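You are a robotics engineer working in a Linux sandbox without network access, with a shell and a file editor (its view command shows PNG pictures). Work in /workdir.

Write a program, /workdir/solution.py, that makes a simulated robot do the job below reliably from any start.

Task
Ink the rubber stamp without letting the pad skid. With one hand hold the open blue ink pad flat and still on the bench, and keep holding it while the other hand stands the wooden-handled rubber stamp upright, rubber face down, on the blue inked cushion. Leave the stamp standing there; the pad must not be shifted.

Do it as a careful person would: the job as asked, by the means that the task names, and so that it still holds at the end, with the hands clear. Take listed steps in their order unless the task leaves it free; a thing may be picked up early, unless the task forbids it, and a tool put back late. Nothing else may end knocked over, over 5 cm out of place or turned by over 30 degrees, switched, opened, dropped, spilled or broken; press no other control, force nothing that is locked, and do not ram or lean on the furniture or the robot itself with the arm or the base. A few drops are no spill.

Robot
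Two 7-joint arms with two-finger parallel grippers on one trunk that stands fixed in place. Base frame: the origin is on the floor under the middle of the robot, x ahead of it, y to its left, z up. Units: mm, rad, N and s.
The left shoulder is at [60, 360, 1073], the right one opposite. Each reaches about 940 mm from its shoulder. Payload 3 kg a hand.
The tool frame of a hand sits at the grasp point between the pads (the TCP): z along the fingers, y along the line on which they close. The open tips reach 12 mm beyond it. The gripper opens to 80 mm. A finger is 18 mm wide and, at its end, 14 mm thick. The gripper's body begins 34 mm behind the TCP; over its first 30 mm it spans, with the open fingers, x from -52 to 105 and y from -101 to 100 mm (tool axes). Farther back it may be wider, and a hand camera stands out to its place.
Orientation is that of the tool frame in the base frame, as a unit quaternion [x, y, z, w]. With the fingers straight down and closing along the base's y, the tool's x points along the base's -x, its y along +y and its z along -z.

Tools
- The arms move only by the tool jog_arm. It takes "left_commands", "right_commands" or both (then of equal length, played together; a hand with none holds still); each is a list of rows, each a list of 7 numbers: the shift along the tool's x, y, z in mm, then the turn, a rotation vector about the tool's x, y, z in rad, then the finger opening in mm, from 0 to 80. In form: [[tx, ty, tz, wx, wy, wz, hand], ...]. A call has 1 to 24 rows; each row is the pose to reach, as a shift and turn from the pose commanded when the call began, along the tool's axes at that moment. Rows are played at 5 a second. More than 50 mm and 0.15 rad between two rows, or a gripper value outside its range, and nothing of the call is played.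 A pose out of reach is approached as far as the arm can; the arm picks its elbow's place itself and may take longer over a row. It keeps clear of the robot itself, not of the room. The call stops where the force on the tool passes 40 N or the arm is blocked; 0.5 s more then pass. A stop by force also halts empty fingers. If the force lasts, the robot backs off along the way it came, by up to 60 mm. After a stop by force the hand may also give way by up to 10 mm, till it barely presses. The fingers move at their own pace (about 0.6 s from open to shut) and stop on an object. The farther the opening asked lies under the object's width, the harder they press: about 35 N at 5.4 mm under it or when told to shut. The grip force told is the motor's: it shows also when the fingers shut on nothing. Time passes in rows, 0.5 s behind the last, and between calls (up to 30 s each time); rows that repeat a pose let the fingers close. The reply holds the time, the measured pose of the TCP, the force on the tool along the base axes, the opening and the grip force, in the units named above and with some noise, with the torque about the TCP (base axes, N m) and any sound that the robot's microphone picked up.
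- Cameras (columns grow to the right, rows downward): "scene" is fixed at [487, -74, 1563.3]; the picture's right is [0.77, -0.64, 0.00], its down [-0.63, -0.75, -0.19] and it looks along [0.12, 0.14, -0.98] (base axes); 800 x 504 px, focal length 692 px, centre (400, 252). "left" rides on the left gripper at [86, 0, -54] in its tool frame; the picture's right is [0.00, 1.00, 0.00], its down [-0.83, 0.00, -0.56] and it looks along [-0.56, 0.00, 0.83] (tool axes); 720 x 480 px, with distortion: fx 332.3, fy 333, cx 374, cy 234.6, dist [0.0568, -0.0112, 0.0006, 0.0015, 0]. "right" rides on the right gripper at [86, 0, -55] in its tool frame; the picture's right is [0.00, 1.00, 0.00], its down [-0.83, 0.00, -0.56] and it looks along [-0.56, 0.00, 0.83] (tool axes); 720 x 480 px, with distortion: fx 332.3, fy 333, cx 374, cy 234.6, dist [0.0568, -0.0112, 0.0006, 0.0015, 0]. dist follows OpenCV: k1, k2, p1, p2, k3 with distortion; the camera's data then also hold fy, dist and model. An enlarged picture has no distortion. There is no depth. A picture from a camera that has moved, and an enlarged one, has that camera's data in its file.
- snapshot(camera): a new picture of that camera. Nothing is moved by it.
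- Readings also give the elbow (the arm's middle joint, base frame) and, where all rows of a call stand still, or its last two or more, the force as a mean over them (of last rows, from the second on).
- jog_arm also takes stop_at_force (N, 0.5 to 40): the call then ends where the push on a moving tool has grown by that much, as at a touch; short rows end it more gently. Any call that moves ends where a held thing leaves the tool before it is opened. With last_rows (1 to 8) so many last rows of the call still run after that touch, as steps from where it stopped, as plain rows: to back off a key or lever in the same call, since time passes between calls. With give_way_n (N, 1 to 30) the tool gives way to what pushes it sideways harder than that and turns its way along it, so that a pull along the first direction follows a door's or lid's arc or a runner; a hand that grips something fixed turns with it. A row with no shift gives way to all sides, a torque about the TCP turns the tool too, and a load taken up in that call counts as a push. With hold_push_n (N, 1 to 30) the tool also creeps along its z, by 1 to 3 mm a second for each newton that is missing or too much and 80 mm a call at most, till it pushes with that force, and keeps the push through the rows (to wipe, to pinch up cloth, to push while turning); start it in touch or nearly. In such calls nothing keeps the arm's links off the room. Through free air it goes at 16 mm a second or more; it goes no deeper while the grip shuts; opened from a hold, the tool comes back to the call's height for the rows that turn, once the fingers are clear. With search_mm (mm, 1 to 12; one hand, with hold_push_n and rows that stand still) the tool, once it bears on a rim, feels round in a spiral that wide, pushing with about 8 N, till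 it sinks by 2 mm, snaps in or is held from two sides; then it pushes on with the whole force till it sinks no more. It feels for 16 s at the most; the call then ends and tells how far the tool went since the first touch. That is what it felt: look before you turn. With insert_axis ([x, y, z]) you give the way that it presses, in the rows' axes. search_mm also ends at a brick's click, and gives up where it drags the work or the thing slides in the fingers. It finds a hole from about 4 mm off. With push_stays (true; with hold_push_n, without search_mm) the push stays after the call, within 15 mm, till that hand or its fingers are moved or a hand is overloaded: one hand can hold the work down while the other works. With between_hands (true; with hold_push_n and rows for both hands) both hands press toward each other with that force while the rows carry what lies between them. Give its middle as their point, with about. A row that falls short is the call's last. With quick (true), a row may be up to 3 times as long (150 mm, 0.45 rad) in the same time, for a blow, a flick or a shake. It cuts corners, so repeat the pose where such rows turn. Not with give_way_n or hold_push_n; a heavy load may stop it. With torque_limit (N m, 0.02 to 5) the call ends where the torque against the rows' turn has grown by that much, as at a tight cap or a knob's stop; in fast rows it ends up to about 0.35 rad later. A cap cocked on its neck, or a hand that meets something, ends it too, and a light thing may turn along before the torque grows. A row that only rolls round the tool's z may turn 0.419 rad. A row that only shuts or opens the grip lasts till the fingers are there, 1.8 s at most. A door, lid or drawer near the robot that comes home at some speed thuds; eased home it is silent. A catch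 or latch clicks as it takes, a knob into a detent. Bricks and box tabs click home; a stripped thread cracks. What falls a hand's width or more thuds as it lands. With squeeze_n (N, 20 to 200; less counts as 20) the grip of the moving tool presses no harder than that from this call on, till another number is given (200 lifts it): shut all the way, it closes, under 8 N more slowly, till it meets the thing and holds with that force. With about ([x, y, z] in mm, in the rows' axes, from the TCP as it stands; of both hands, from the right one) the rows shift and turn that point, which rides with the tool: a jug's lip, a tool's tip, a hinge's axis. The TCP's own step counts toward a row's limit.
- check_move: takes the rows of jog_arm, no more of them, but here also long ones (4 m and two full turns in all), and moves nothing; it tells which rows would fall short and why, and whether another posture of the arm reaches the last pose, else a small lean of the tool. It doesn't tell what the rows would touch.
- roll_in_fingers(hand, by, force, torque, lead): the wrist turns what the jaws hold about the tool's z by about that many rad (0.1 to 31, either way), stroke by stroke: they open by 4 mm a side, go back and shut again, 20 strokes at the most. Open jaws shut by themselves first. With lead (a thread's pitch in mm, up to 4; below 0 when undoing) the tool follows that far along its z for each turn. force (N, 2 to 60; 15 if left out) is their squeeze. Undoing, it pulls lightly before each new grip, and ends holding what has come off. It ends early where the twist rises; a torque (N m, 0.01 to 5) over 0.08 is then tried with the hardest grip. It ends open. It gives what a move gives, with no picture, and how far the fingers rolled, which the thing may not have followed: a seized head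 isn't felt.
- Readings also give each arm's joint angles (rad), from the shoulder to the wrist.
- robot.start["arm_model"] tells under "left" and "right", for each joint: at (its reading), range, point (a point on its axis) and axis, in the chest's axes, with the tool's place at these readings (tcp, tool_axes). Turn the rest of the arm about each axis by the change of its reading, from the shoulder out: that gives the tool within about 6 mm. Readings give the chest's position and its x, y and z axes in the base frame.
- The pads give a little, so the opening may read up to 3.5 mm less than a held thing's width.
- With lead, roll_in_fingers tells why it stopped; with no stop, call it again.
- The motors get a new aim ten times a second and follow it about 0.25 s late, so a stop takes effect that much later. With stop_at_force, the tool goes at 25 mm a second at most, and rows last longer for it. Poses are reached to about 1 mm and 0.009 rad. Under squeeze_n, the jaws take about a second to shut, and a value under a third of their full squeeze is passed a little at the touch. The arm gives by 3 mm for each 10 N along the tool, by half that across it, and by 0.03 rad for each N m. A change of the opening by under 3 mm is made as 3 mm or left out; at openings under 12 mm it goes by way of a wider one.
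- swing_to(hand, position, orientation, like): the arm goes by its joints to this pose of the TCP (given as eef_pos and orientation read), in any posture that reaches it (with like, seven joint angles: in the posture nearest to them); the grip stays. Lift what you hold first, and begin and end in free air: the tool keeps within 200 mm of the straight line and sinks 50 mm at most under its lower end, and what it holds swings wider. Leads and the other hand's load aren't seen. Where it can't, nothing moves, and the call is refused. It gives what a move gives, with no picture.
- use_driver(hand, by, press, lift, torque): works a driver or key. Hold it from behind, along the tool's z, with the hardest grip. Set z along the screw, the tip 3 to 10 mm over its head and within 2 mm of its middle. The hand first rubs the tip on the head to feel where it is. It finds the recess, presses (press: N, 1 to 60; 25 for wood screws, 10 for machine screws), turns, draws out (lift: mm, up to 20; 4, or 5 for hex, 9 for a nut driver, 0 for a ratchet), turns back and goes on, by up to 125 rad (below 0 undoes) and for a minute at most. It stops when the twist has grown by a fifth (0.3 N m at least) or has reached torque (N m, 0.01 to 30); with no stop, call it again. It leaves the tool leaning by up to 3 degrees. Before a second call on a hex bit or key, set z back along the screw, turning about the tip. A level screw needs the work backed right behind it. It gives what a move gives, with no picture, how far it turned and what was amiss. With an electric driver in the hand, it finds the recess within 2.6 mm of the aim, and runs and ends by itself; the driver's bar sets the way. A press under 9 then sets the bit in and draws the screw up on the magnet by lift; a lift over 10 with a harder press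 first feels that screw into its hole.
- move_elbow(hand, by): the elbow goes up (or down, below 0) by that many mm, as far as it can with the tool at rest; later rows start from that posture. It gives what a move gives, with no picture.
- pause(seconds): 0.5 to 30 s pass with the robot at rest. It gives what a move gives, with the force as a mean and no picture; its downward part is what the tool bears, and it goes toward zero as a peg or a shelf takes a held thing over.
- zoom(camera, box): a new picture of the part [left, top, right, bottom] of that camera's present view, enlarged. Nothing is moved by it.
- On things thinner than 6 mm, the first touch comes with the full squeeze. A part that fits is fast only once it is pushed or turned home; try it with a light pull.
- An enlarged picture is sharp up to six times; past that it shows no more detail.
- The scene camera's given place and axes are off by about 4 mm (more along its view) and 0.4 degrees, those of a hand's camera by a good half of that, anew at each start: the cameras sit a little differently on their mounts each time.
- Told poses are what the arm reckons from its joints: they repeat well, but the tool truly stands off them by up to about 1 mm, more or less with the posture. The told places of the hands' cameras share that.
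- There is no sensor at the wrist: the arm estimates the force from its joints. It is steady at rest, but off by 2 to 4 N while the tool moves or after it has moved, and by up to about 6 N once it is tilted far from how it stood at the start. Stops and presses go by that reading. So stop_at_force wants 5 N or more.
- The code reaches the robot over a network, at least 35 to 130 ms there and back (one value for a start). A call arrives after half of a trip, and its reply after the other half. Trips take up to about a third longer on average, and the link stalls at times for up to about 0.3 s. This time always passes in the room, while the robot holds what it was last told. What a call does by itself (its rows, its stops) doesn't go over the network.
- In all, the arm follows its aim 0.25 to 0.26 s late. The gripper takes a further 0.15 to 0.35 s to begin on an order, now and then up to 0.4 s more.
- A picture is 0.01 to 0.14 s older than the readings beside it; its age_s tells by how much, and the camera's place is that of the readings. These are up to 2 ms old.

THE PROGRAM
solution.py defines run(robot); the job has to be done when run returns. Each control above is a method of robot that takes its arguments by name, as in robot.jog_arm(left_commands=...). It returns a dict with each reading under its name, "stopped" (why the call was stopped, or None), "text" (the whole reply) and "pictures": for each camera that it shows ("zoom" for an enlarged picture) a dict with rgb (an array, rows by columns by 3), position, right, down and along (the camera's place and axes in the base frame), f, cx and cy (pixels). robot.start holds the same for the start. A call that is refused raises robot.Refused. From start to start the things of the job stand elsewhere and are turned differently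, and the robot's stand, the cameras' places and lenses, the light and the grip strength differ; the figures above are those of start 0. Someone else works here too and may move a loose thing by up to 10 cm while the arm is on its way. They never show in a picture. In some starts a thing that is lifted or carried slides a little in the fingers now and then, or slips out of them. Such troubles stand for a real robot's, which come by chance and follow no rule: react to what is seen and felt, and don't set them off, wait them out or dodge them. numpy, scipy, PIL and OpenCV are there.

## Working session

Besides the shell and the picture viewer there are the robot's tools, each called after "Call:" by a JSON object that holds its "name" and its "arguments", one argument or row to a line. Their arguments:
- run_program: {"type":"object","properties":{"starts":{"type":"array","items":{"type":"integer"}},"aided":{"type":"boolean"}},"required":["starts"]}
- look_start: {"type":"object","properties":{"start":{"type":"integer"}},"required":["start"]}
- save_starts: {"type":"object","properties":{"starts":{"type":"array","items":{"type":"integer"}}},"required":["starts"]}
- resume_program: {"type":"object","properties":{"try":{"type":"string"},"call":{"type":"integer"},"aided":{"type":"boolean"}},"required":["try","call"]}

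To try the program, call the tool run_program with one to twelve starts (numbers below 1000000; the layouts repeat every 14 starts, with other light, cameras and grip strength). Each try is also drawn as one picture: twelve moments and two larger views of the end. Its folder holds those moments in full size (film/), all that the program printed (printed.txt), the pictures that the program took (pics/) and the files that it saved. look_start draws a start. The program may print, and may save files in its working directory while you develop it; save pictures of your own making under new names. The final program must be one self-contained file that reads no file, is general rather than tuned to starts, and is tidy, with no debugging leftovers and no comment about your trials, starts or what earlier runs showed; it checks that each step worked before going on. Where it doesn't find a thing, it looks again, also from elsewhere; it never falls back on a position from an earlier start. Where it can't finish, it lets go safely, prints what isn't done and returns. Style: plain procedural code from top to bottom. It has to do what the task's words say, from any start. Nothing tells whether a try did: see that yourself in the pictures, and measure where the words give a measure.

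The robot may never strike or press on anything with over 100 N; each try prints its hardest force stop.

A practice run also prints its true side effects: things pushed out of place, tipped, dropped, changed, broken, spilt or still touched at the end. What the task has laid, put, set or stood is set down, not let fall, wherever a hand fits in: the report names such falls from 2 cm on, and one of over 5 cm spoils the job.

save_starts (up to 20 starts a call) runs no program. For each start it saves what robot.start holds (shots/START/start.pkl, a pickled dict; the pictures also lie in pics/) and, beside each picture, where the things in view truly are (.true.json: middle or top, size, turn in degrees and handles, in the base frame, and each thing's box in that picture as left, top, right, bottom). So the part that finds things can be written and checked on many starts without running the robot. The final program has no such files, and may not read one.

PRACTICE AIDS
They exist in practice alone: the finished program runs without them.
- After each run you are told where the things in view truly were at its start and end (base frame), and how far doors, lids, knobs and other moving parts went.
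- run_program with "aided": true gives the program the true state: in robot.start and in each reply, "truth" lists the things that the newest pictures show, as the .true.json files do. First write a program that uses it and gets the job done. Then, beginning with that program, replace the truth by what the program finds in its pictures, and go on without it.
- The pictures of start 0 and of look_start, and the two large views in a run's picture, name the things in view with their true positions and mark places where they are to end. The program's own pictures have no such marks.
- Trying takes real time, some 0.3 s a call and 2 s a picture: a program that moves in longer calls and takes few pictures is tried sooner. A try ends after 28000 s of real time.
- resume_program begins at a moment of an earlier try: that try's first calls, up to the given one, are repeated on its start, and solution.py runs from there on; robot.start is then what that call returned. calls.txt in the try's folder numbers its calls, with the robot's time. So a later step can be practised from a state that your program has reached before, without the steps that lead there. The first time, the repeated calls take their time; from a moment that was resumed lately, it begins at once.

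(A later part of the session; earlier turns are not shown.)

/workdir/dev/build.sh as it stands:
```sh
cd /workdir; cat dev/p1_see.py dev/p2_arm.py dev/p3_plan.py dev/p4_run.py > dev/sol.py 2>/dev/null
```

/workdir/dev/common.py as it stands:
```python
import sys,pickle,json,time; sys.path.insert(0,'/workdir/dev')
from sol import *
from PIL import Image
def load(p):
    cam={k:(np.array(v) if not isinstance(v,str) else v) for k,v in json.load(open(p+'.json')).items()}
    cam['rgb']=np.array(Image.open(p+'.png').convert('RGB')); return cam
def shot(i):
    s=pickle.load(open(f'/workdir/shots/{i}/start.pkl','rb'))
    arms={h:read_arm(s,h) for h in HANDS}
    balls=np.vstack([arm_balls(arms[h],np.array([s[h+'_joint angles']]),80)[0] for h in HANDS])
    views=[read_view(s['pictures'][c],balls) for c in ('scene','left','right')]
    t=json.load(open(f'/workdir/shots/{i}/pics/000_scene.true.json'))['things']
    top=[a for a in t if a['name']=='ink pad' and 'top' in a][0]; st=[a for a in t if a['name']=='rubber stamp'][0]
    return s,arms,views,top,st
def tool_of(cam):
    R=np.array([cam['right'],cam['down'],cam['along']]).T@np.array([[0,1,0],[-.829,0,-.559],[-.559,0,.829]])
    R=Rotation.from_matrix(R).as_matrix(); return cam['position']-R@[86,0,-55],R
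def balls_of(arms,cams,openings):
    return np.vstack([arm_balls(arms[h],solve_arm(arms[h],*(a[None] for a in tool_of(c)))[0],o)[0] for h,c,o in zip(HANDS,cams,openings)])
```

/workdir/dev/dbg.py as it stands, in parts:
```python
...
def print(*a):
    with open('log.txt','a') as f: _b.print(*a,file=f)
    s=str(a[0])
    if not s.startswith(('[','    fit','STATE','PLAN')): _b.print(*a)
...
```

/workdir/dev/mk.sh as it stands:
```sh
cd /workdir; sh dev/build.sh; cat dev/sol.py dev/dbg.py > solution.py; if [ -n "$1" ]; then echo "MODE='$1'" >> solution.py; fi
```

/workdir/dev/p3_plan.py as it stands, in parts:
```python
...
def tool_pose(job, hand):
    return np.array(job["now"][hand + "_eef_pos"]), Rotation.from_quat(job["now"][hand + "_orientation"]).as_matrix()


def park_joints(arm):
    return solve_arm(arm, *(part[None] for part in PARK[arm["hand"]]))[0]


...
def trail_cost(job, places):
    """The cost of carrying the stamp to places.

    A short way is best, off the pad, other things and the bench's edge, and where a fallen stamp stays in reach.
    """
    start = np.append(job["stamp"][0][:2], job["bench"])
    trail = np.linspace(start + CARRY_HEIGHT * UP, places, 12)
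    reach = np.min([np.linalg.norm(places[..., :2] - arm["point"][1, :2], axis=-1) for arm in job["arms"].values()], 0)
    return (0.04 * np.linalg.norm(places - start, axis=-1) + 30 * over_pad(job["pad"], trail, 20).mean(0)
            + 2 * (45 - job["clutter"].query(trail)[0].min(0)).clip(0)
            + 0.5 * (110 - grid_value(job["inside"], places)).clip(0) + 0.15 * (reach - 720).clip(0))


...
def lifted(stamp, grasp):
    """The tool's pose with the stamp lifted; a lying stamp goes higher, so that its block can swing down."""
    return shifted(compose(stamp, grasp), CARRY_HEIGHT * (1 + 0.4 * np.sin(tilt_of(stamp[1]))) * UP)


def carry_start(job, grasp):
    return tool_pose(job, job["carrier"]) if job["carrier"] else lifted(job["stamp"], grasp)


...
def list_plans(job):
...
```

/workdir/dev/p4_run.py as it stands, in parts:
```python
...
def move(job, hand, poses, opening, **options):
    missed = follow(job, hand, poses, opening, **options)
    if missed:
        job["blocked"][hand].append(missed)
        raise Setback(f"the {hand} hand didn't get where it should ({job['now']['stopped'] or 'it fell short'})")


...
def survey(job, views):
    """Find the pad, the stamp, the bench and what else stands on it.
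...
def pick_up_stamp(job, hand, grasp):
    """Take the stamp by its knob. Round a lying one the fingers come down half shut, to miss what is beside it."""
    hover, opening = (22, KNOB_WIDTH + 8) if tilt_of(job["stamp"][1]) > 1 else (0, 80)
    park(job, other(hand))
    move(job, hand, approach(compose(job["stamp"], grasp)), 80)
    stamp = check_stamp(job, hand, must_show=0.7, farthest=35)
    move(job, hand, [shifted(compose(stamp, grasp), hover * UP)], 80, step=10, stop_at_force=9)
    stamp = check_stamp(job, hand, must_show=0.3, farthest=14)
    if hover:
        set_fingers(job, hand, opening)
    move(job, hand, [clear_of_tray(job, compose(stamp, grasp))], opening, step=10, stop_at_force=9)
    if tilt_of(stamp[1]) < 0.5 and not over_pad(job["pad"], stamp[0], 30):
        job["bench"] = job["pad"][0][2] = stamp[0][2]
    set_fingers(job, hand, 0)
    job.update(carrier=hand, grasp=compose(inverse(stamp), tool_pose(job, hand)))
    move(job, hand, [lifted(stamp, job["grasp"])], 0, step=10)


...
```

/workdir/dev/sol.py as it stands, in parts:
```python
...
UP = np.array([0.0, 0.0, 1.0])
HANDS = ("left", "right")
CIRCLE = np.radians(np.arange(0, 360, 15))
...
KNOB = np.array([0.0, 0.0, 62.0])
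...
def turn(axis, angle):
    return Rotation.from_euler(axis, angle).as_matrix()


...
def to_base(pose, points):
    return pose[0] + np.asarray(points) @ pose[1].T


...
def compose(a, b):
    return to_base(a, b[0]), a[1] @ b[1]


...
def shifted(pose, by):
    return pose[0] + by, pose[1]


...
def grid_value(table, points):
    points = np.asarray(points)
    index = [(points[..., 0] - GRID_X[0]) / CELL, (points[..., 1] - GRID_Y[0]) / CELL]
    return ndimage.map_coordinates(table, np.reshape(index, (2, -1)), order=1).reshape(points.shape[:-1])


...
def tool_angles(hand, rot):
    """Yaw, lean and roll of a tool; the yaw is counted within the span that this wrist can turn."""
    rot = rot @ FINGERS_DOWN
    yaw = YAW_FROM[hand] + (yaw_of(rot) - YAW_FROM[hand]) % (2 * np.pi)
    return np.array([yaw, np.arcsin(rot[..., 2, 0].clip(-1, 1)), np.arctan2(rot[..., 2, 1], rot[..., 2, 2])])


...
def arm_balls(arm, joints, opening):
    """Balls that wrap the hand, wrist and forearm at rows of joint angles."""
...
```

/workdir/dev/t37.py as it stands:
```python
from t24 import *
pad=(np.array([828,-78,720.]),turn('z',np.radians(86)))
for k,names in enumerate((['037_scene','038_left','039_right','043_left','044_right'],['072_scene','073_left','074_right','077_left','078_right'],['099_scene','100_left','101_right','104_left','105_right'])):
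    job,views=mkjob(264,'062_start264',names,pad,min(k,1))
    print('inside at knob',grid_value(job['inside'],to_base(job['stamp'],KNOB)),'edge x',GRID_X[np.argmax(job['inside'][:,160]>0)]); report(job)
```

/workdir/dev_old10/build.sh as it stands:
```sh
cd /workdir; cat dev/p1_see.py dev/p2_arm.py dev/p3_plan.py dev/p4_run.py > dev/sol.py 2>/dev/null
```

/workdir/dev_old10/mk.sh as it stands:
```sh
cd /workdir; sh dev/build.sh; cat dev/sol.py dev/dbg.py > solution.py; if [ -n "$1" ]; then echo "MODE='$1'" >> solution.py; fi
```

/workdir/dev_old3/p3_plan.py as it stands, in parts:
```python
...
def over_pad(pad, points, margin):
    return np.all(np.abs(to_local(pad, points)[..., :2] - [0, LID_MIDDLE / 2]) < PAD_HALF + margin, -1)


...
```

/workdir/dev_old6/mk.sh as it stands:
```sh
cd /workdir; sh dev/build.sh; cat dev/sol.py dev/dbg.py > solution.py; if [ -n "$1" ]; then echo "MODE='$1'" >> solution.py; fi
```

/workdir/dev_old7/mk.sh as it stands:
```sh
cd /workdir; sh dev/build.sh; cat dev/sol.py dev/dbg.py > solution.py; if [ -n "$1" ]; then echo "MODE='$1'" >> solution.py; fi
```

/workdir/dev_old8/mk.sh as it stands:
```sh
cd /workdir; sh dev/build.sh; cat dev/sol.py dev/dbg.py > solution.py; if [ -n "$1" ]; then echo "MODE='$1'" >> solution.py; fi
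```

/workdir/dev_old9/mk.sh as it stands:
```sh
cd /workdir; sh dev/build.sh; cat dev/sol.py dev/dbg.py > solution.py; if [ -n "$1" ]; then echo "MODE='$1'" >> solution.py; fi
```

```bash
cd /workdir && python - <<'E'
p='dev/p3_plan.py'; s=open(p).read()
a='+ 0.5 * (110 - grid_value(job["inside"], places)).clip(0)'; assert a in s
s=s.replace(a,'+ 0.8 * (130 - grid_value(job["inside"], places)).clip(0)')
a='''def carry_start(job, grasp):
    return tool_pose(job, job["carrier"]) if job["carrier"] else lifted(job["stamp"], grasp)
'''
b='''def picked_up(job, grasp):
    """The tool's pose after the pick. A stamp at the bench's edge is also drawn in, unless the pad is in the way."""
    knob, shifts = to_base(job["stamp"], KNOB), turn("z", CIRCLE[:, None]) @ [55, 0, 0]
    inward = shifts[grid_value(job["inside"], knob + shifts).argmax()]
    at_edge = grid_value(job["inside"], knob) < 65 and not over_pad(job["pad"], knob + inward, 70)
    return shifted(lifted(job["stamp"], grasp), at_edge * inward)


def carry_start(job, grasp):
    return tool_pose(job, job["carrier"]) if job["carrier"] else picked_up(job, grasp)
'''
assert a in s; s=s.replace(a,b); open(p,'w').write(s)
p='dev/p4_run.py'; s=open(p).read()
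a='''    move(job, hand, [lifted(stamp, job["grasp"])], 0, step=10)
'''
b='''    move(job, hand, [shifted(tool_pose(job, hand), 15 * UP), picked_up(job, job["grasp"])], 0, step=10)
'''
assert a in s; s=s.replace(a,b); open(p,'w').write(s)
E
sh dev/build.sh; cd dev; cat > t38.py <<'E'
import os,sys
os.environ['OMP_NUM_THREADS']=os.environ['OPENBLAS_NUM_THREADS']='1'
import importlib
sys.modules['sol']=importlib.import_module(sys.argv[1])
from common import *
A=lambda h,R:np.degrees(tool_angles(h,R)).round()
for i in range(14):
    s,arms,views,top,st=shot(i)
    job=dict(now=s,arms=arms,bench=None,pad=None,carrier=None,placed=None,restands=0,free=False,taken=False,blocked={h:[] for h in HANDS},parked={h:arm_balls(arms[h],park_joints(arms[h]),80) for h in HANDS})
    if not survey(job,views): print(i,'not seen'); continue
    p=list_plans(job)[0]; foot=compose(job['pad'],p['goal'])[0]+p['aside']
    print(i,p['stamper'][0],round(p['cost']),A(p['stamper'],job['pad'][1]@p['goal'][1]@p['grasp'][1]),'wait',foot[:2].round(),'in %.0f'%grid_value(job['inside'],foot),'lift',(carry_start(job,p['grasp'])[0]-compose(job['stamp'],p['grasp'])[0]).round(),flush=True)
E
(python t38.py final_v3 > /tmp/b1.txt 2>&1 &) ; python t38.py sol > /tmp/b0.txt 2>&1; sleep 15; paste -d'|' <(sed 's/ lift.*//' /tmp/b1.txt) /tmp/b0.txt | column -t -s'|'; python t37.py | grep -A2 inside | cut -c1-150
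```

```text
inside at knob 194.5924971525858 edge x 565.0
left False 101 pick [-236.  -25.    0.] room 20 at [806. 108. 784.  26.] | goal [690. 180. 736.] [-101.  -25.    0.] lying 1 room 29 at [806. 108. 830
left False 108 pick [-236.  -25.    0.] room 20 at [806. 108. 784.  26.] | goal [690. 180. 736.] [  4. -25.   0.] lying 1 room 29 at [806. 108. 830.  
--
inside at knob 135.1036346993051 edge x 565.0
right True 357 pick [-67. -43.  -1.] room 22 at [803.  75. 814.  19.] 
right False 126 pick [121.  21.  -4.] room 55 at [774. 119. 820.  26.] | goal [750.  60. 720.] [135. -68. -20.] stand 0.5 room 45 at [794. 114. 839.  
--
inside at knob 15.814562336423919 edge x 565.0
right True 329 pick [140. -43.  -1.] room 224 at [601. 178. 778.  26.] 
left False 67 pick [-26.  22.   0.] room 226 at [598.  96. 803.  17.] | goal [690. 120. 720.] [-105.  -68.    0.] stand 1 room 60 at [772. 118. 833.  bash: column: command not found
```

```bash
cd /workdir && paste -d'|' <(sed 's/ lift.*//' /tmp/b1.txt) /tmp/b0.txt; sh dev/mk.sh drop
```

```text
0 r 39 [56. 20. -0.] wait [ 673. -101.] in 113|0 r 42 [56. 20. -0.] wait [ 698. -145.] in 138 lift [ 0.  0. 33.]
1 l 48 [-122.   20.    0.] wait [751. 159.] in 91|1 l 65 [-122.   10.    0.] wait [811. 133.] in 151 lift [ 0.  0. 33.]
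2 l 88 [-74.  30.   0.] wait [750.  90.] in 145|2 l 88 [-74.  30.   0.] wait [750.  90.] in 145 lift [ 0.  0. 33.]
3 r 65 [56. 20.  0.] wait [ 727. -239.] in 127|3 r 68 [56. 20.  0.] wait [ 727. -239.] in 127 lift [ 0.  0. 33.]
4 r 70 [112.  30.  -0.] wait [ 638. -208.] in 83|4 r 71 [112.  20.   0.] wait [ 767. -212.] in 212 lift [ 0.  0. 33.]
5 l 69 [-67.  30.   0.] wait [738.  53.] in 128|5 l 70 [-67.  30.   0.] wait [738.  53.] in 128 lift [ 0.  0. 33.]
6 l 176 [-155.   30.   20.] wait [718. 117.] in 108|6 l 190 [-95.  38.  -0.] wait [778.  51.] in 168 lift [ 0.  0. 33.]
7 l 38 [-107.   20.    0.] wait [765. 181.] in 160|7 l 38 [-107.   20.    0.] wait [765. 181.] in 160 lift [55.  0. 33.]
8 r 116 [81. 38.  0.] wait [ 740. -113.] in 80|8 r 136 [66. 38.  0.] wait [ 768. -197.] in 108 lift [ 0.  0. 33.]
9 l 35 [-102.   20.    0.] wait [763. 162.] in 153|9 l 35 [-102.   20.    0.] wait [763. 162.] in 153 lift [ 0.  0. 33.]
10 r 92 [57. 38. -0.] wait [692.  52.] in 142|10 r 92 [57. 38. -0.] wait [692.  52.] in 142 lift [ 0.  0. 33.]
11 l 47 [-121.   20.    0.] wait [680.  13.] in 125|11 l 51 [-121.   20.    0.] wait [680.  13.] in 125 lift [ 0.  0. 33.]
12 r 85 [87. 30.  0.] wait [ 679. -174.] in 119|12 r 92 [87. 30.  0.] wait [ 766. -193.] in 206 lift [55.  0. 33.]
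13 r 63 [110.  20.   0.] wait [ 800. -168.] in 140|13 r 70 [95. 30. -0.] wait [ 800. -168.] in 140 lift [55.  0. 33.]
```

Call:
{"name": "run_program", "arguments": {
  "starts": [252,253,256,257,258,259,260,262,263,264,265,269],
  "aided": true
}}

```text
start 252: the program ran to its end; ended at 282 s after 99 calls; force stops 0; side effects: none; picture: runs/065_start252/film.png
truly, at the start (base frame, mm): ink pad middle [605.0, 35.0, 728.0], turned 11.0 degrees; rubber stamp middle [762.0, 11.0, 759.0], turned 49.0 degrees; ink pad top [612.0, -1.0, 734.0], turned 11.0 degrees; marker pen middle [750.0, -260.0, 729.0], turned 0.0 degrees; based vacuum jug middle [633.0, -498.0, 841.0], turned 78.0 degrees; jug lid middle [629.0, -519.0, 729.0], turned to 0.0 degrees (shut 0.0, open 70.0)
truly, at the end (base frame, mm): ink pad middle [605.0, 34.0, 728.0], turned 12.0 degrees; rubber stamp middle [611.0, 0.0, 773.0], turned 12.0 degrees; ink pad top [613.0, -1.0, 734.0], turned 12.0 degrees; jug base middle [628.0, -522.0, 960.0], turned 78.0 degrees; based vacuum jug middle [633.0, -498.0, 841.0], turned 78.0 degrees; jug lid middle [629.0, -519.0, 729.0], turned to 0.0 degrees (shut 0.0, open 70.0); socket wrench middle [638.0, -688.0, 756.0], turned -136.0 degrees
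truly, parts that move: jug lid turns from 0 (shut) to 70 (open) degrees: 0 at the start, 0 to 0 on the way, 0 at the end
Setback: test drop
Setback: the stamp isn't where it was
Done: the stamp stands on the cushion.

start 253: the program ran to its end; ended at 1087 s after 358 calls; force stops 0; side effects: stamp tipped; stamp was dropped, not set down; rubber stamp was let fall 5 cm into its place; picture: runs/065_start253/film.png
truly, at the start (base frame, mm): ink pad middle [715.0, 26.0, 728.0], turned 88.0 degrees; rubber stamp middle [726.0, 158.0, 759.0], turned 64.0 degrees; ink pad top [751.0, 25.0, 734.0], turned 88.0 degrees; marker pen middle [850.0, -260.0, 729.0], turned 0.0 degrees; based vacuum jug middle [733.0, -498.0, 841.0], turned 78.0 degrees; jug lid middle [729.0, -519.0, 729.0], turned to 0.0 degrees (shut 0.0, open 70.0)
truly, at the end (base frame, mm): ink pad middle [715.0, 26.0, 728.0], turned 88.0 degrees; rubber stamp middle [836.0, 125.0, 736.0], turned 55.0 degrees; ink pad top [751.0, 25.0, 734.0], turned 88.0 degrees; jug base middle [728.0, -522.0, 960.0], turned 78.0 degrees; based vacuum jug middle [733.0, -498.0, 841.0], turned 78.0 degrees; jug lid middle [729.0, -519.0, 729.0], turned to 0.0 degrees (shut 0.0, open 70.0)
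truly, parts that move: jug lid turns from 0 (shut) to 70 (open) degrees: 0 at the start, 0 to 0 on the way, 0 at the end
Setback: test drop
Setback: there is no way for both hands to work at the pad, as things lie
Setback: there is no way for both hands to work at the pad, as things lie
Setback: there is no way for both hands to work at the pad, as things lie
Setback: there is no way for both hands to work at the pad, as things lie
Setback: there is no way for both hands to work at the pad, as things lie
Setback: there is no way for both hands to work at the pad, as things lie
Setback: there is no way for both hands to work at the pad, as things lie
Setback: there is no way for both hands to work at the pad, as things lie
Setback: there is no way for both hands to work at the pad, as things lie
Setback: there is no way for both hands to work at the pad, as things lie
Setback: there is no way for both hands to work at the pad, as things lie
Setback: there is no way for both hands to work at the pad, as things lie
Setback: there is no way for both hands to work at the pad, as things lie
Setback: there is no way for both hands to work at the pad, as things lie
Setback: there is no way for both hands to work at the pad, as things lie
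Setback: there is no way for both hands to work at the pad, as things lie
Setback: there is no way for both hands to work at the pad, as things lie
Setback: there is no way for both hands to work at the pad, as things lie
Setback: there is no way for both hands to work at the pad, as things lie
Setback: there is no way for both hands to work at the pad, as things lie
Setback: there is no way for both hands to work at the pad, as things lie
Setback: there is no way for both hands to work at the pad, as things lie
Setback: there is no way for both hands to work at the pad, as things lie
Not done: the stamp has not been stood on the cushion of the held pad.

start 256: the program ran to its end; ended at 269 s after 86 calls; force stops 0; side effects: none; picture: runs/065_start256/film.png
truly, at the start (base frame, mm): ink pad middle [710.0, -72.0, 728.0], turned -23.0 degrees; rubber stamp middle [647.0, 147.0, 759.0], turned 170.0 degrees; ink pad top [696.0, -105.0, 734.0], turned -23.0 degrees; marker pen middle [750.0, -260.0, 729.0], turned 0.0 degrees; based vacuum jug middle [633.0, -498.0, 841.0], turned 78.0 degrees; jug lid middle [629.0, -519.0, 729.0], turned to 0.0 degrees (shut 0.0, open 70.0)
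truly, at the end (base frame, mm): ink pad middle [712.0, -72.0, 728.0], turned -25.0 degrees; rubber stamp middle [699.0, -104.0, 773.0], turned 155.0 degrees; ink pad top [697.0, -105.0, 734.0], turned -25.0 degrees; jug base middle [628.0, -522.0, 960.0], turned 78.0 degrees; based vacuum jug middle [633.0, -498.0, 841.0], turned 78.0 degrees; jug lid middle [629.0, -519.0, 729.0], turned to 0.0 degrees (shut 0.0, open 70.0); socket wrench middle [638.0, -688.0, 756.0], turned -136.0 degrees
truly, parts that move: jug lid turns from 0 (shut) to 70 (open) degrees: 0 at the start, 0 to 0 on the way, 0 at the end
Setback: test drop
Done: the stamp stands on the cushion.

start 257: the program ran to its end; ended at 143 s after 54 calls; force stops 0; side effects: none; picture: runs/065_start257/film.png
truly, at the start (base frame, mm): ink pad middle [770.0, -71.0, 728.0], turned 113.0 degrees; rubber stamp middle [760.0, 218.0, 759.0], turned 158.0 degrees; ink pad top [803.0, -57.0, 734.0], turned 113.0 degrees; marker pen middle [800.0, -310.0, 729.0], turned 0.0 degrees; based vacuum jug middle [683.0, -548.0, 841.0], turned 78.0 degrees; jug lid middle [679.0, -569.0, 729.0], turned to 0.0 degrees (shut 0.0, open 70.0)
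truly, at the end (base frame, mm): ink pad middle [771.0, -71.0, 728.0], turned 113.0 degrees; rubber stamp middle [801.0, -48.0, 773.0], turned 113.0 degrees; ink pad top [804.0, -56.0, 734.0], turned 113.0 degrees; jug base middle [678.0, -572.0, 960.0], turned 78.0 degrees; based vacuum jug middle [683.0, -548.0, 841.0], turned 78.0 degrees; jug lid middle [679.0, -569.0, 729.0], turned to 0.0 degrees (shut 0.0, open 70.0)
truly, parts that move: jug lid turns from 0 (shut) to 70 (open) degrees: 0 at the start, 0 to 0 on the way, 0 at the end
Setback: test drop
Done: the stamp stands on the cushion.

start 258: the program ran to its end; ended at 250 s after 85 calls; force stops 0; side effects: none; picture: runs/065_start258/film.png
truly, at the start (base frame, mm): ink pad middle [680.0, -55.0, 728.0], turned 85.0 degrees; rubber stamp middle [832.0, 172.0, 759.0], turned 108.0 degrees; ink pad top [716.0, -58.0, 734.0], turned 85.0 degrees; jug base middle [678.0, -472.0, 960.0], turned 78.0 degrees; based vacuum jug middle [683.0, -448.0, 841.0], turned 78.0 degrees; marker pen middle [800.0, -210.0, 729.0], turned 0.0 degrees; jug lid middle [679.0, -469.0, 729.0], turned to 0.0 degrees (shut 0.0, open 70.0)
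truly, at the end (base frame, mm): ink pad middle [736.0, -33.0, 728.0], turned 85.0 degrees; rubber stamp middle [770.0, -39.0, 773.0], turned -97.0 degrees; ink pad top [771.0, -36.0, 734.0], turned 85.0 degrees; jug base middle [678.0, -472.0, 960.0], turned 78.0 degrees; based vacuum jug middle [683.0, -448.0, 841.0], turned 78.0 degrees; jug lid middle [679.0, -469.0, 729.0], turned to 0.0 degrees (shut 0.0, open 70.0); socket wrench middle [688.0, -638.0, 756.0], turned -136.0 degrees
truly, parts that move: jug lid turns from 0 (shut) to 70 (open) degrees: 0 at the start, 0 to 0 on the way, 0 at the end
Setback: test drop
Setback: the pad isn't where it was
Done: the stamp stands on the cushion.

start 259: the program ran to its end; ended at 270 s after 103 calls; force stops 0; side effects: none; picture: runs/065_start259/film.png
truly, at the start (base frame, mm): ink pad middle [735.0, 54.0, 728.0], turned -137.0 degrees; rubber stamp middle [665.0, 294.0, 759.0], turned -148.0 degrees; ink pad top [710.0, 80.0, 734.0], turned -137.0 degrees; marker pen middle [800.0, -260.0, 729.0], turned 0.0 degrees; based vacuum jug middle [683.0, -498.0, 841.0], turned 78.0 degrees; jug lid middle [679.0, -519.0, 729.0], turned to 0.0 degrees (shut 0.0, open 70.0)
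truly, at the end (base frame, mm): ink pad middle [735.0, 55.0, 728.0], turned -137.0 degrees; rubber stamp middle [712.0, 78.0, 773.0], turned -153.0 degrees; ink pad top [711.0, 81.0, 734.0], turned -137.0 degrees; jug base middle [678.0, -522.0, 960.0], turned 78.0 degrees; based vacuum jug middle [683.0, -498.0, 841.0], turned 78.0 degrees; jug lid middle [679.0, -519.0, 729.0], turned to 0.0 degrees (shut 0.0, open 70.0)
truly, parts that move: jug lid turns from 0 (shut) to 70 (open) degrees: 0 at the start, 0 to 0 on the way, 0 at the end
Setback: test drop
Done: the stamp stands on the cushion.

start 260: the program ran to its end; ended at 138 s after 56 calls; force stops 0; side effects: none; picture: runs/065_start260/film.png
truly, at the start (base frame, mm): ink pad middle [837.0, -14.0, 728.0], turned 21.0 degrees; rubber stamp middle [748.0, 164.0, 759.0], turned 130.0 degrees; ink pad top [850.0, -48.0, 734.0], turned 21.0 degrees; marker pen middle [850.0, -260.0, 729.0], turned 0.0 degrees; based vacuum jug middle [733.0, -498.0, 841.0], turned 78.0 degrees; jug lid middle [729.0, -519.0, 729.0], turned to 0.0 degrees (shut 0.0, open 70.0)
truly, at the end (base frame, mm): ink pad middle [838.0, -15.0, 728.0], turned 21.0 degrees; rubber stamp middle [842.0, -53.0, 773.0], turned -159.0 degrees; ink pad top [851.0, -48.0, 734.0], turned 21.0 degrees; jug base middle [728.0, -522.0, 960.0], turned 78.0 degrees; based vacuum jug middle [733.0, -498.0, 841.0], turned 78.0 degrees; jug lid middle [729.0, -519.0, 729.0], turned to 0.0 degrees (shut 0.0, open 70.0)
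truly, parts that move: jug lid turns from 0 (shut) to 70 (open) degrees: 0 at the start, 0 to 0 on the way, 0 at the end
Setback: test drop
Done: the stamp stands on the cushion.

start 262: the program ran to its end; ended at 540 s after 190 calls; force stops 0; side effects: none; picture: runs/065_start262/film.png
truly, at the start (base frame, mm): ink pad middle [731.0, 178.0, 728.0], turned -93.0 degrees; rubber stamp middle [596.0, 242.0, 759.0], turned -70.0 degrees; ink pad top [695.0, 180.0, 734.0], turned -93.0 degrees; marker pen middle [750.0, -210.0, 729.0], turned 0.0 degrees; socket wrench middle [950.0, 110.0, 756.0], turned -10.0 degrees
truly, at the end (base frame, mm): ink pad middle [731.0, 178.0, 728.0], turned -93.0 degrees; rubber stamp middle [696.0, 170.0, 773.0], turned 107.0 degrees; ink pad top [695.0, 180.0, 734.0], turned -93.0 degrees; jug base middle [628.0, -472.0, 960.0], turned 78.0 degrees; based vacuum jug middle [633.0, -448.0, 841.0], turned 78.0 degrees; jug lid middle [629.0, -469.0, 729.0], turned to 0.0 degrees (shut 0.0, open 70.0); socket wrench middle [638.0, -638.0, 756.0], turned -136.0 degrees
truly, parts that move: jug lid turns from 0 (shut) to 70 (open) degrees: 0 at the start, 0 to 0 on the way, 0 at the end
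Setback: test drop
Setback: the stamp isn't between the fingers
Setback: the stamp isn't between the fingers
Setback: the right hand didn't get where it should (it fell short)
Done: the stamp stands on the cushion.

start 263: the program ran to its end; ended at 183 s after 64 calls; force stops 0; side effects: none; picture: runs/065_start263/film.png
truly, at the start (base frame, mm): ink pad middle [646.0, -117.0, 728.0], turned 104.0 degrees; rubber stamp middle [739.0, 348.0, 759.0], turned -138.0 degrees; ink pad top [681.0, -109.0, 734.0], turned 104.0 degrees; marker pen middle [750.0, -260.0, 729.0], turned 0.0 degrees; based vacuum jug middle [633.0, -498.0, 841.0], turned 78.0 degrees; jug lid middle [629.0, -519.0, 729.0], turned to 0.0 degrees (shut 0.0, open 70.0)
truly, at the end (base frame, mm): ink pad middle [647.0, -117.0, 728.0], turned 104.0 degrees; rubber stamp middle [682.0, -109.0, 773.0], turned 103.0 degrees; ink pad top [682.0, -108.0, 734.0], turned 104.0 degrees; jug base middle [628.0, -522.0, 960.0], turned 78.0 degrees; based vacuum jug middle [633.0, -498.0, 841.0], turned 78.0 degrees; jug lid middle [629.0, -519.0, 729.0], turned to 0.0 degrees (shut 0.0, open 70.0); socket wrench middle [638.0, -688.0, 756.0], turned -136.0 degrees
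truly, parts that move: jug lid turns from 0 (shut) to 70 (open) degrees: 0 at the start, 0 to 0 on the way, 0 at the end
Setback: the stamp isn't between the fingers
Setback: the stamp isn't between the fingers
Done: the stamp stands on the cushion.

start 264: the program ran to its end; ended at 197 s after 67 calls; force stops 0; side effects: none; picture: runs/065_start264/film.png
truly, at the start (base frame, mm): ink pad middle [792.0, -76.0, 728.0], turned 86.0 degrees; rubber stamp middle [619.0, 197.0, 759.0], turned 3.0 degrees; ink pad top [828.0, -78.0, 734.0], turned 86.0 degrees; jug base middle [628.0, -522.0, 960.0], turned 78.0 degrees; marker pen middle [750.0, -260.0, 729.0], turned 0.0 degrees; based vacuum jug middle [633.0, -498.0, 841.0], turned 78.0 degrees; jug lid middle [629.0, -519.0, 729.0], turned to 0.0 degrees (shut 0.0, open 70.0)
truly, at the end (base frame, mm): ink pad middle [793.0, -76.0, 728.0], turned 87.0 degrees; rubber stamp middle [828.0, -90.0, 773.0], turned 89.0 degrees; ink pad top [829.0, -79.0, 734.0], turned 87.0 degrees; jug base middle [628.0, -522.0, 960.0], turned 78.0 degrees; based vacuum jug middle [633.0, -498.0, 841.0], turned 78.0 degrees; jug lid middle [629.0, -519.0, 729.0], turned to 0.0 degrees (shut 0.0, open 70.0); socket wrench middle [638.0, -688.0, 756.0], turned -136.0 degrees
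truly, parts that move: jug lid turns from 0 (shut) to 70 (open) degrees: 0 at the start, 0 to 0 on the way, 0 at the end
Setback: test drop
Setback: the stamp isn't between the fingers
Done: the stamp stands on the cushion.

start 265: the program ran to its end; ended at 297 s after 102 calls; force stops 0; side effects: ink pad was pushed out of place; picture: runs/065_start265/film.png
truly, at the start (base frame, mm): ink pad middle [714.0, -38.0, 728.0], turned 34.0 degrees; rubber stamp middle [725.0, 104.0, 759.0], turned 11.0 degrees; ink pad top [735.0, -68.0, 734.0], turned 34.0 degrees; based vacuum jug middle [733.0, -498.0, 841.0], turned 78.0 degrees; marker pen middle [850.0, -260.0, 729.0], turned 0.0 degrees; jug lid middle [729.0, -519.0, 729.0], turned to 0.0 degrees (shut 0.0, open 70.0)
truly, at the end (base frame, mm): ink pad middle [761.0, -165.0, 728.0], turned 49.0 degrees; rubber stamp middle [790.0, -190.0, 773.0], turned 46.0 degrees; jug base middle [726.0, -538.0, 960.0], turned 77.0 degrees; based vacuum jug middle [732.0, -514.0, 841.0], turned 77.0 degrees; jug lid middle [727.0, -535.0, 729.0], turned to 0.0 degrees (shut 0.0, open 70.0)
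truly, parts that move: jug lid turns from 0 (shut) to 70 (open) degrees: 0 at the start, 0 to 0 on the way, 0 at the end
Setback: test drop
Setback: the stamp isn't between the fingers
Done: the stamp stands on the cushion.

start 269: the program ran to its end; ended at 146 s after 50 calls; force stops 0; side effects: none; picture: runs/065_start269/film.png
truly, at the start (base frame, mm): ink pad middle [709.0, -118.0, 728.0], turned -64.0 degrees; rubber stamp middle [678.0, 46.0, 759.0], turned -131.0 degrees; ink pad top [676.0, -134.0, 734.0], turned -64.0 degrees; based vacuum jug middle [683.0, -548.0, 841.0], turned 78.0 degrees; marker pen middle [800.0, -310.0, 729.0], turned 0.0 degrees; jug lid middle [679.0, -569.0, 729.0], turned to 0.0 degrees (shut 0.0, open 70.0)
truly, at the end (base frame, mm): ink pad middle [710.0, -118.0, 728.0], turned -63.0 degrees; rubber stamp middle [678.0, -133.0, 773.0], turned -64.0 degrees; ink pad top [678.0, -134.0, 734.0], turned -63.0 degrees; jug base middle [678.0, -572.0, 960.0], turned 78.0 degrees; based vacuum jug middle [683.0, -548.0, 841.0], turned 78.0 degrees; jug lid middle [679.0, -569.0, 729.0], turned to 0.0 degrees (shut 0.0, open 70.0)
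truly, parts that move: jug lid turns from 0 (shut) to 70 (open) degrees: 0 at the start, 0 to 0 on the way, 0 at the end
Setback: test drop
Done: the stamp stands on the cushion.
```

```bash
cd /workdir && cp dev/final_v3.py solution.py
```

```text
(no output)
```

```bash
cd /workdir; ls; ls dev; diff solution.py dev/final_v3.py && echo same; diff dev/final_v3.py dev/sol.py; wc -l solution.py
```

```text
__pycache__
dev
dev_old1
dev_old10
dev_old2
dev_old3
dev_old4
dev_old5
dev_old6
dev_old7
dev_old8
dev_old9
pics
runs
shots
solution.py
start0
base.py
build.sh
cases.py
common.py
dbg.py
final_v1.py
final_v2.py
final_v3.py
mk.sh
mkres.sh
mont.py
p1_see.py
p2_arm.py
p3_plan.py
p4_run.py
res.py
sol.py
stats.py
t10.py
t11.py
t12.py
t13.py
t14.py
t15.py
t16.py
t17.py
t18.py
t19.py
t2.py
t20.py
t21.py
t22.py
t23.py
t24.py
t25.py
t26.py
t27.py
t28.py
t29.py
t3.py
t30.py
t31.py
t32.py
t33.py
t34.py
t35.py
t36.py
t37.py
t38.py
t4.py
t5.py
t6.py
t7.py
t8.py
t9.py
t_see.py
same
491c491
<             + 0.5 * (110 - grid_value(job["inside"], places)).clip(0) + 0.15 * (reach - 720).clip(0))
---
>             + 0.8 * (130 - grid_value(job["inside"], places)).clip(0) + 0.15 * (reach - 720).clip(0))
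506a507,514
> def picked_up(job, grasp):
>     """The tool's pose after the pick. A stamp at the bench's edge is also drawn in, unless the pad is in the way."""
>     knob, shifts = to_base(job["stamp"], KNOB), turn("z", CIRCLE[:, None]) @ [55, 0, 0]
>     inward = shifts[grid_value(job["inside"], knob + shifts).argmax()]
>     at_edge = grid_value(job["inside"], knob) < 65 and not over_pad(job["pad"], knob + inward, 70)
>     return shifted(lifted(job["stamp"], grasp), at_edge * inward)
> 
> 
508c516
<     return tool_pose(job, job["carrier"]) if job["carrier"] else lifted(job["stamp"], grasp)
---
>     return tool_pose(job, job["carrier"]) if job["carrier"] else picked_up(job, grasp)
794a803
> PAD_MATCH = 0.77
850c859,866
<     return fit_shape(view, CUSHION_SHAPE, pad, [4, 4, 3, 0, 0, 0.05], size=200, must_show=0.3)
---
>     """Fit the cushion, starting where it should be or, since the cameras disagree a little, beside that place."""
>     matches = []
>     for x, y in ((0, 0), (12, 0), (-12, 0), (0, 12), (0, -12)):
>         matches.append(fit_shape(view, CUSHION_SHAPE, shifted(pad, [x, y, 0]), [4, 4, 3, 0, 0, 0.05],
>                                  size=200, must_show=0.3))
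>         if matches[-1][1] > PAD_MATCH:
>             break
>     return max(matches, key=lambda match: match[1])
870c886
<             if contrast > 0.77 and np.linalg.norm((pad[0] - job["pad"][0])[:2]) < 20:
---
>             if contrast > PAD_MATCH and np.linalg.norm((pad[0] - job["pad"][0])[:2]) < 20:
961c977
<     move(job, hand, [lifted(stamp, job["grasp"])], 0, step=10)
---
>     move(job, hand, [shifted(tool_pose(job, hand), 15 * UP), picked_up(job, job["grasp"])], 0, step=10)
1112 solution.py
```

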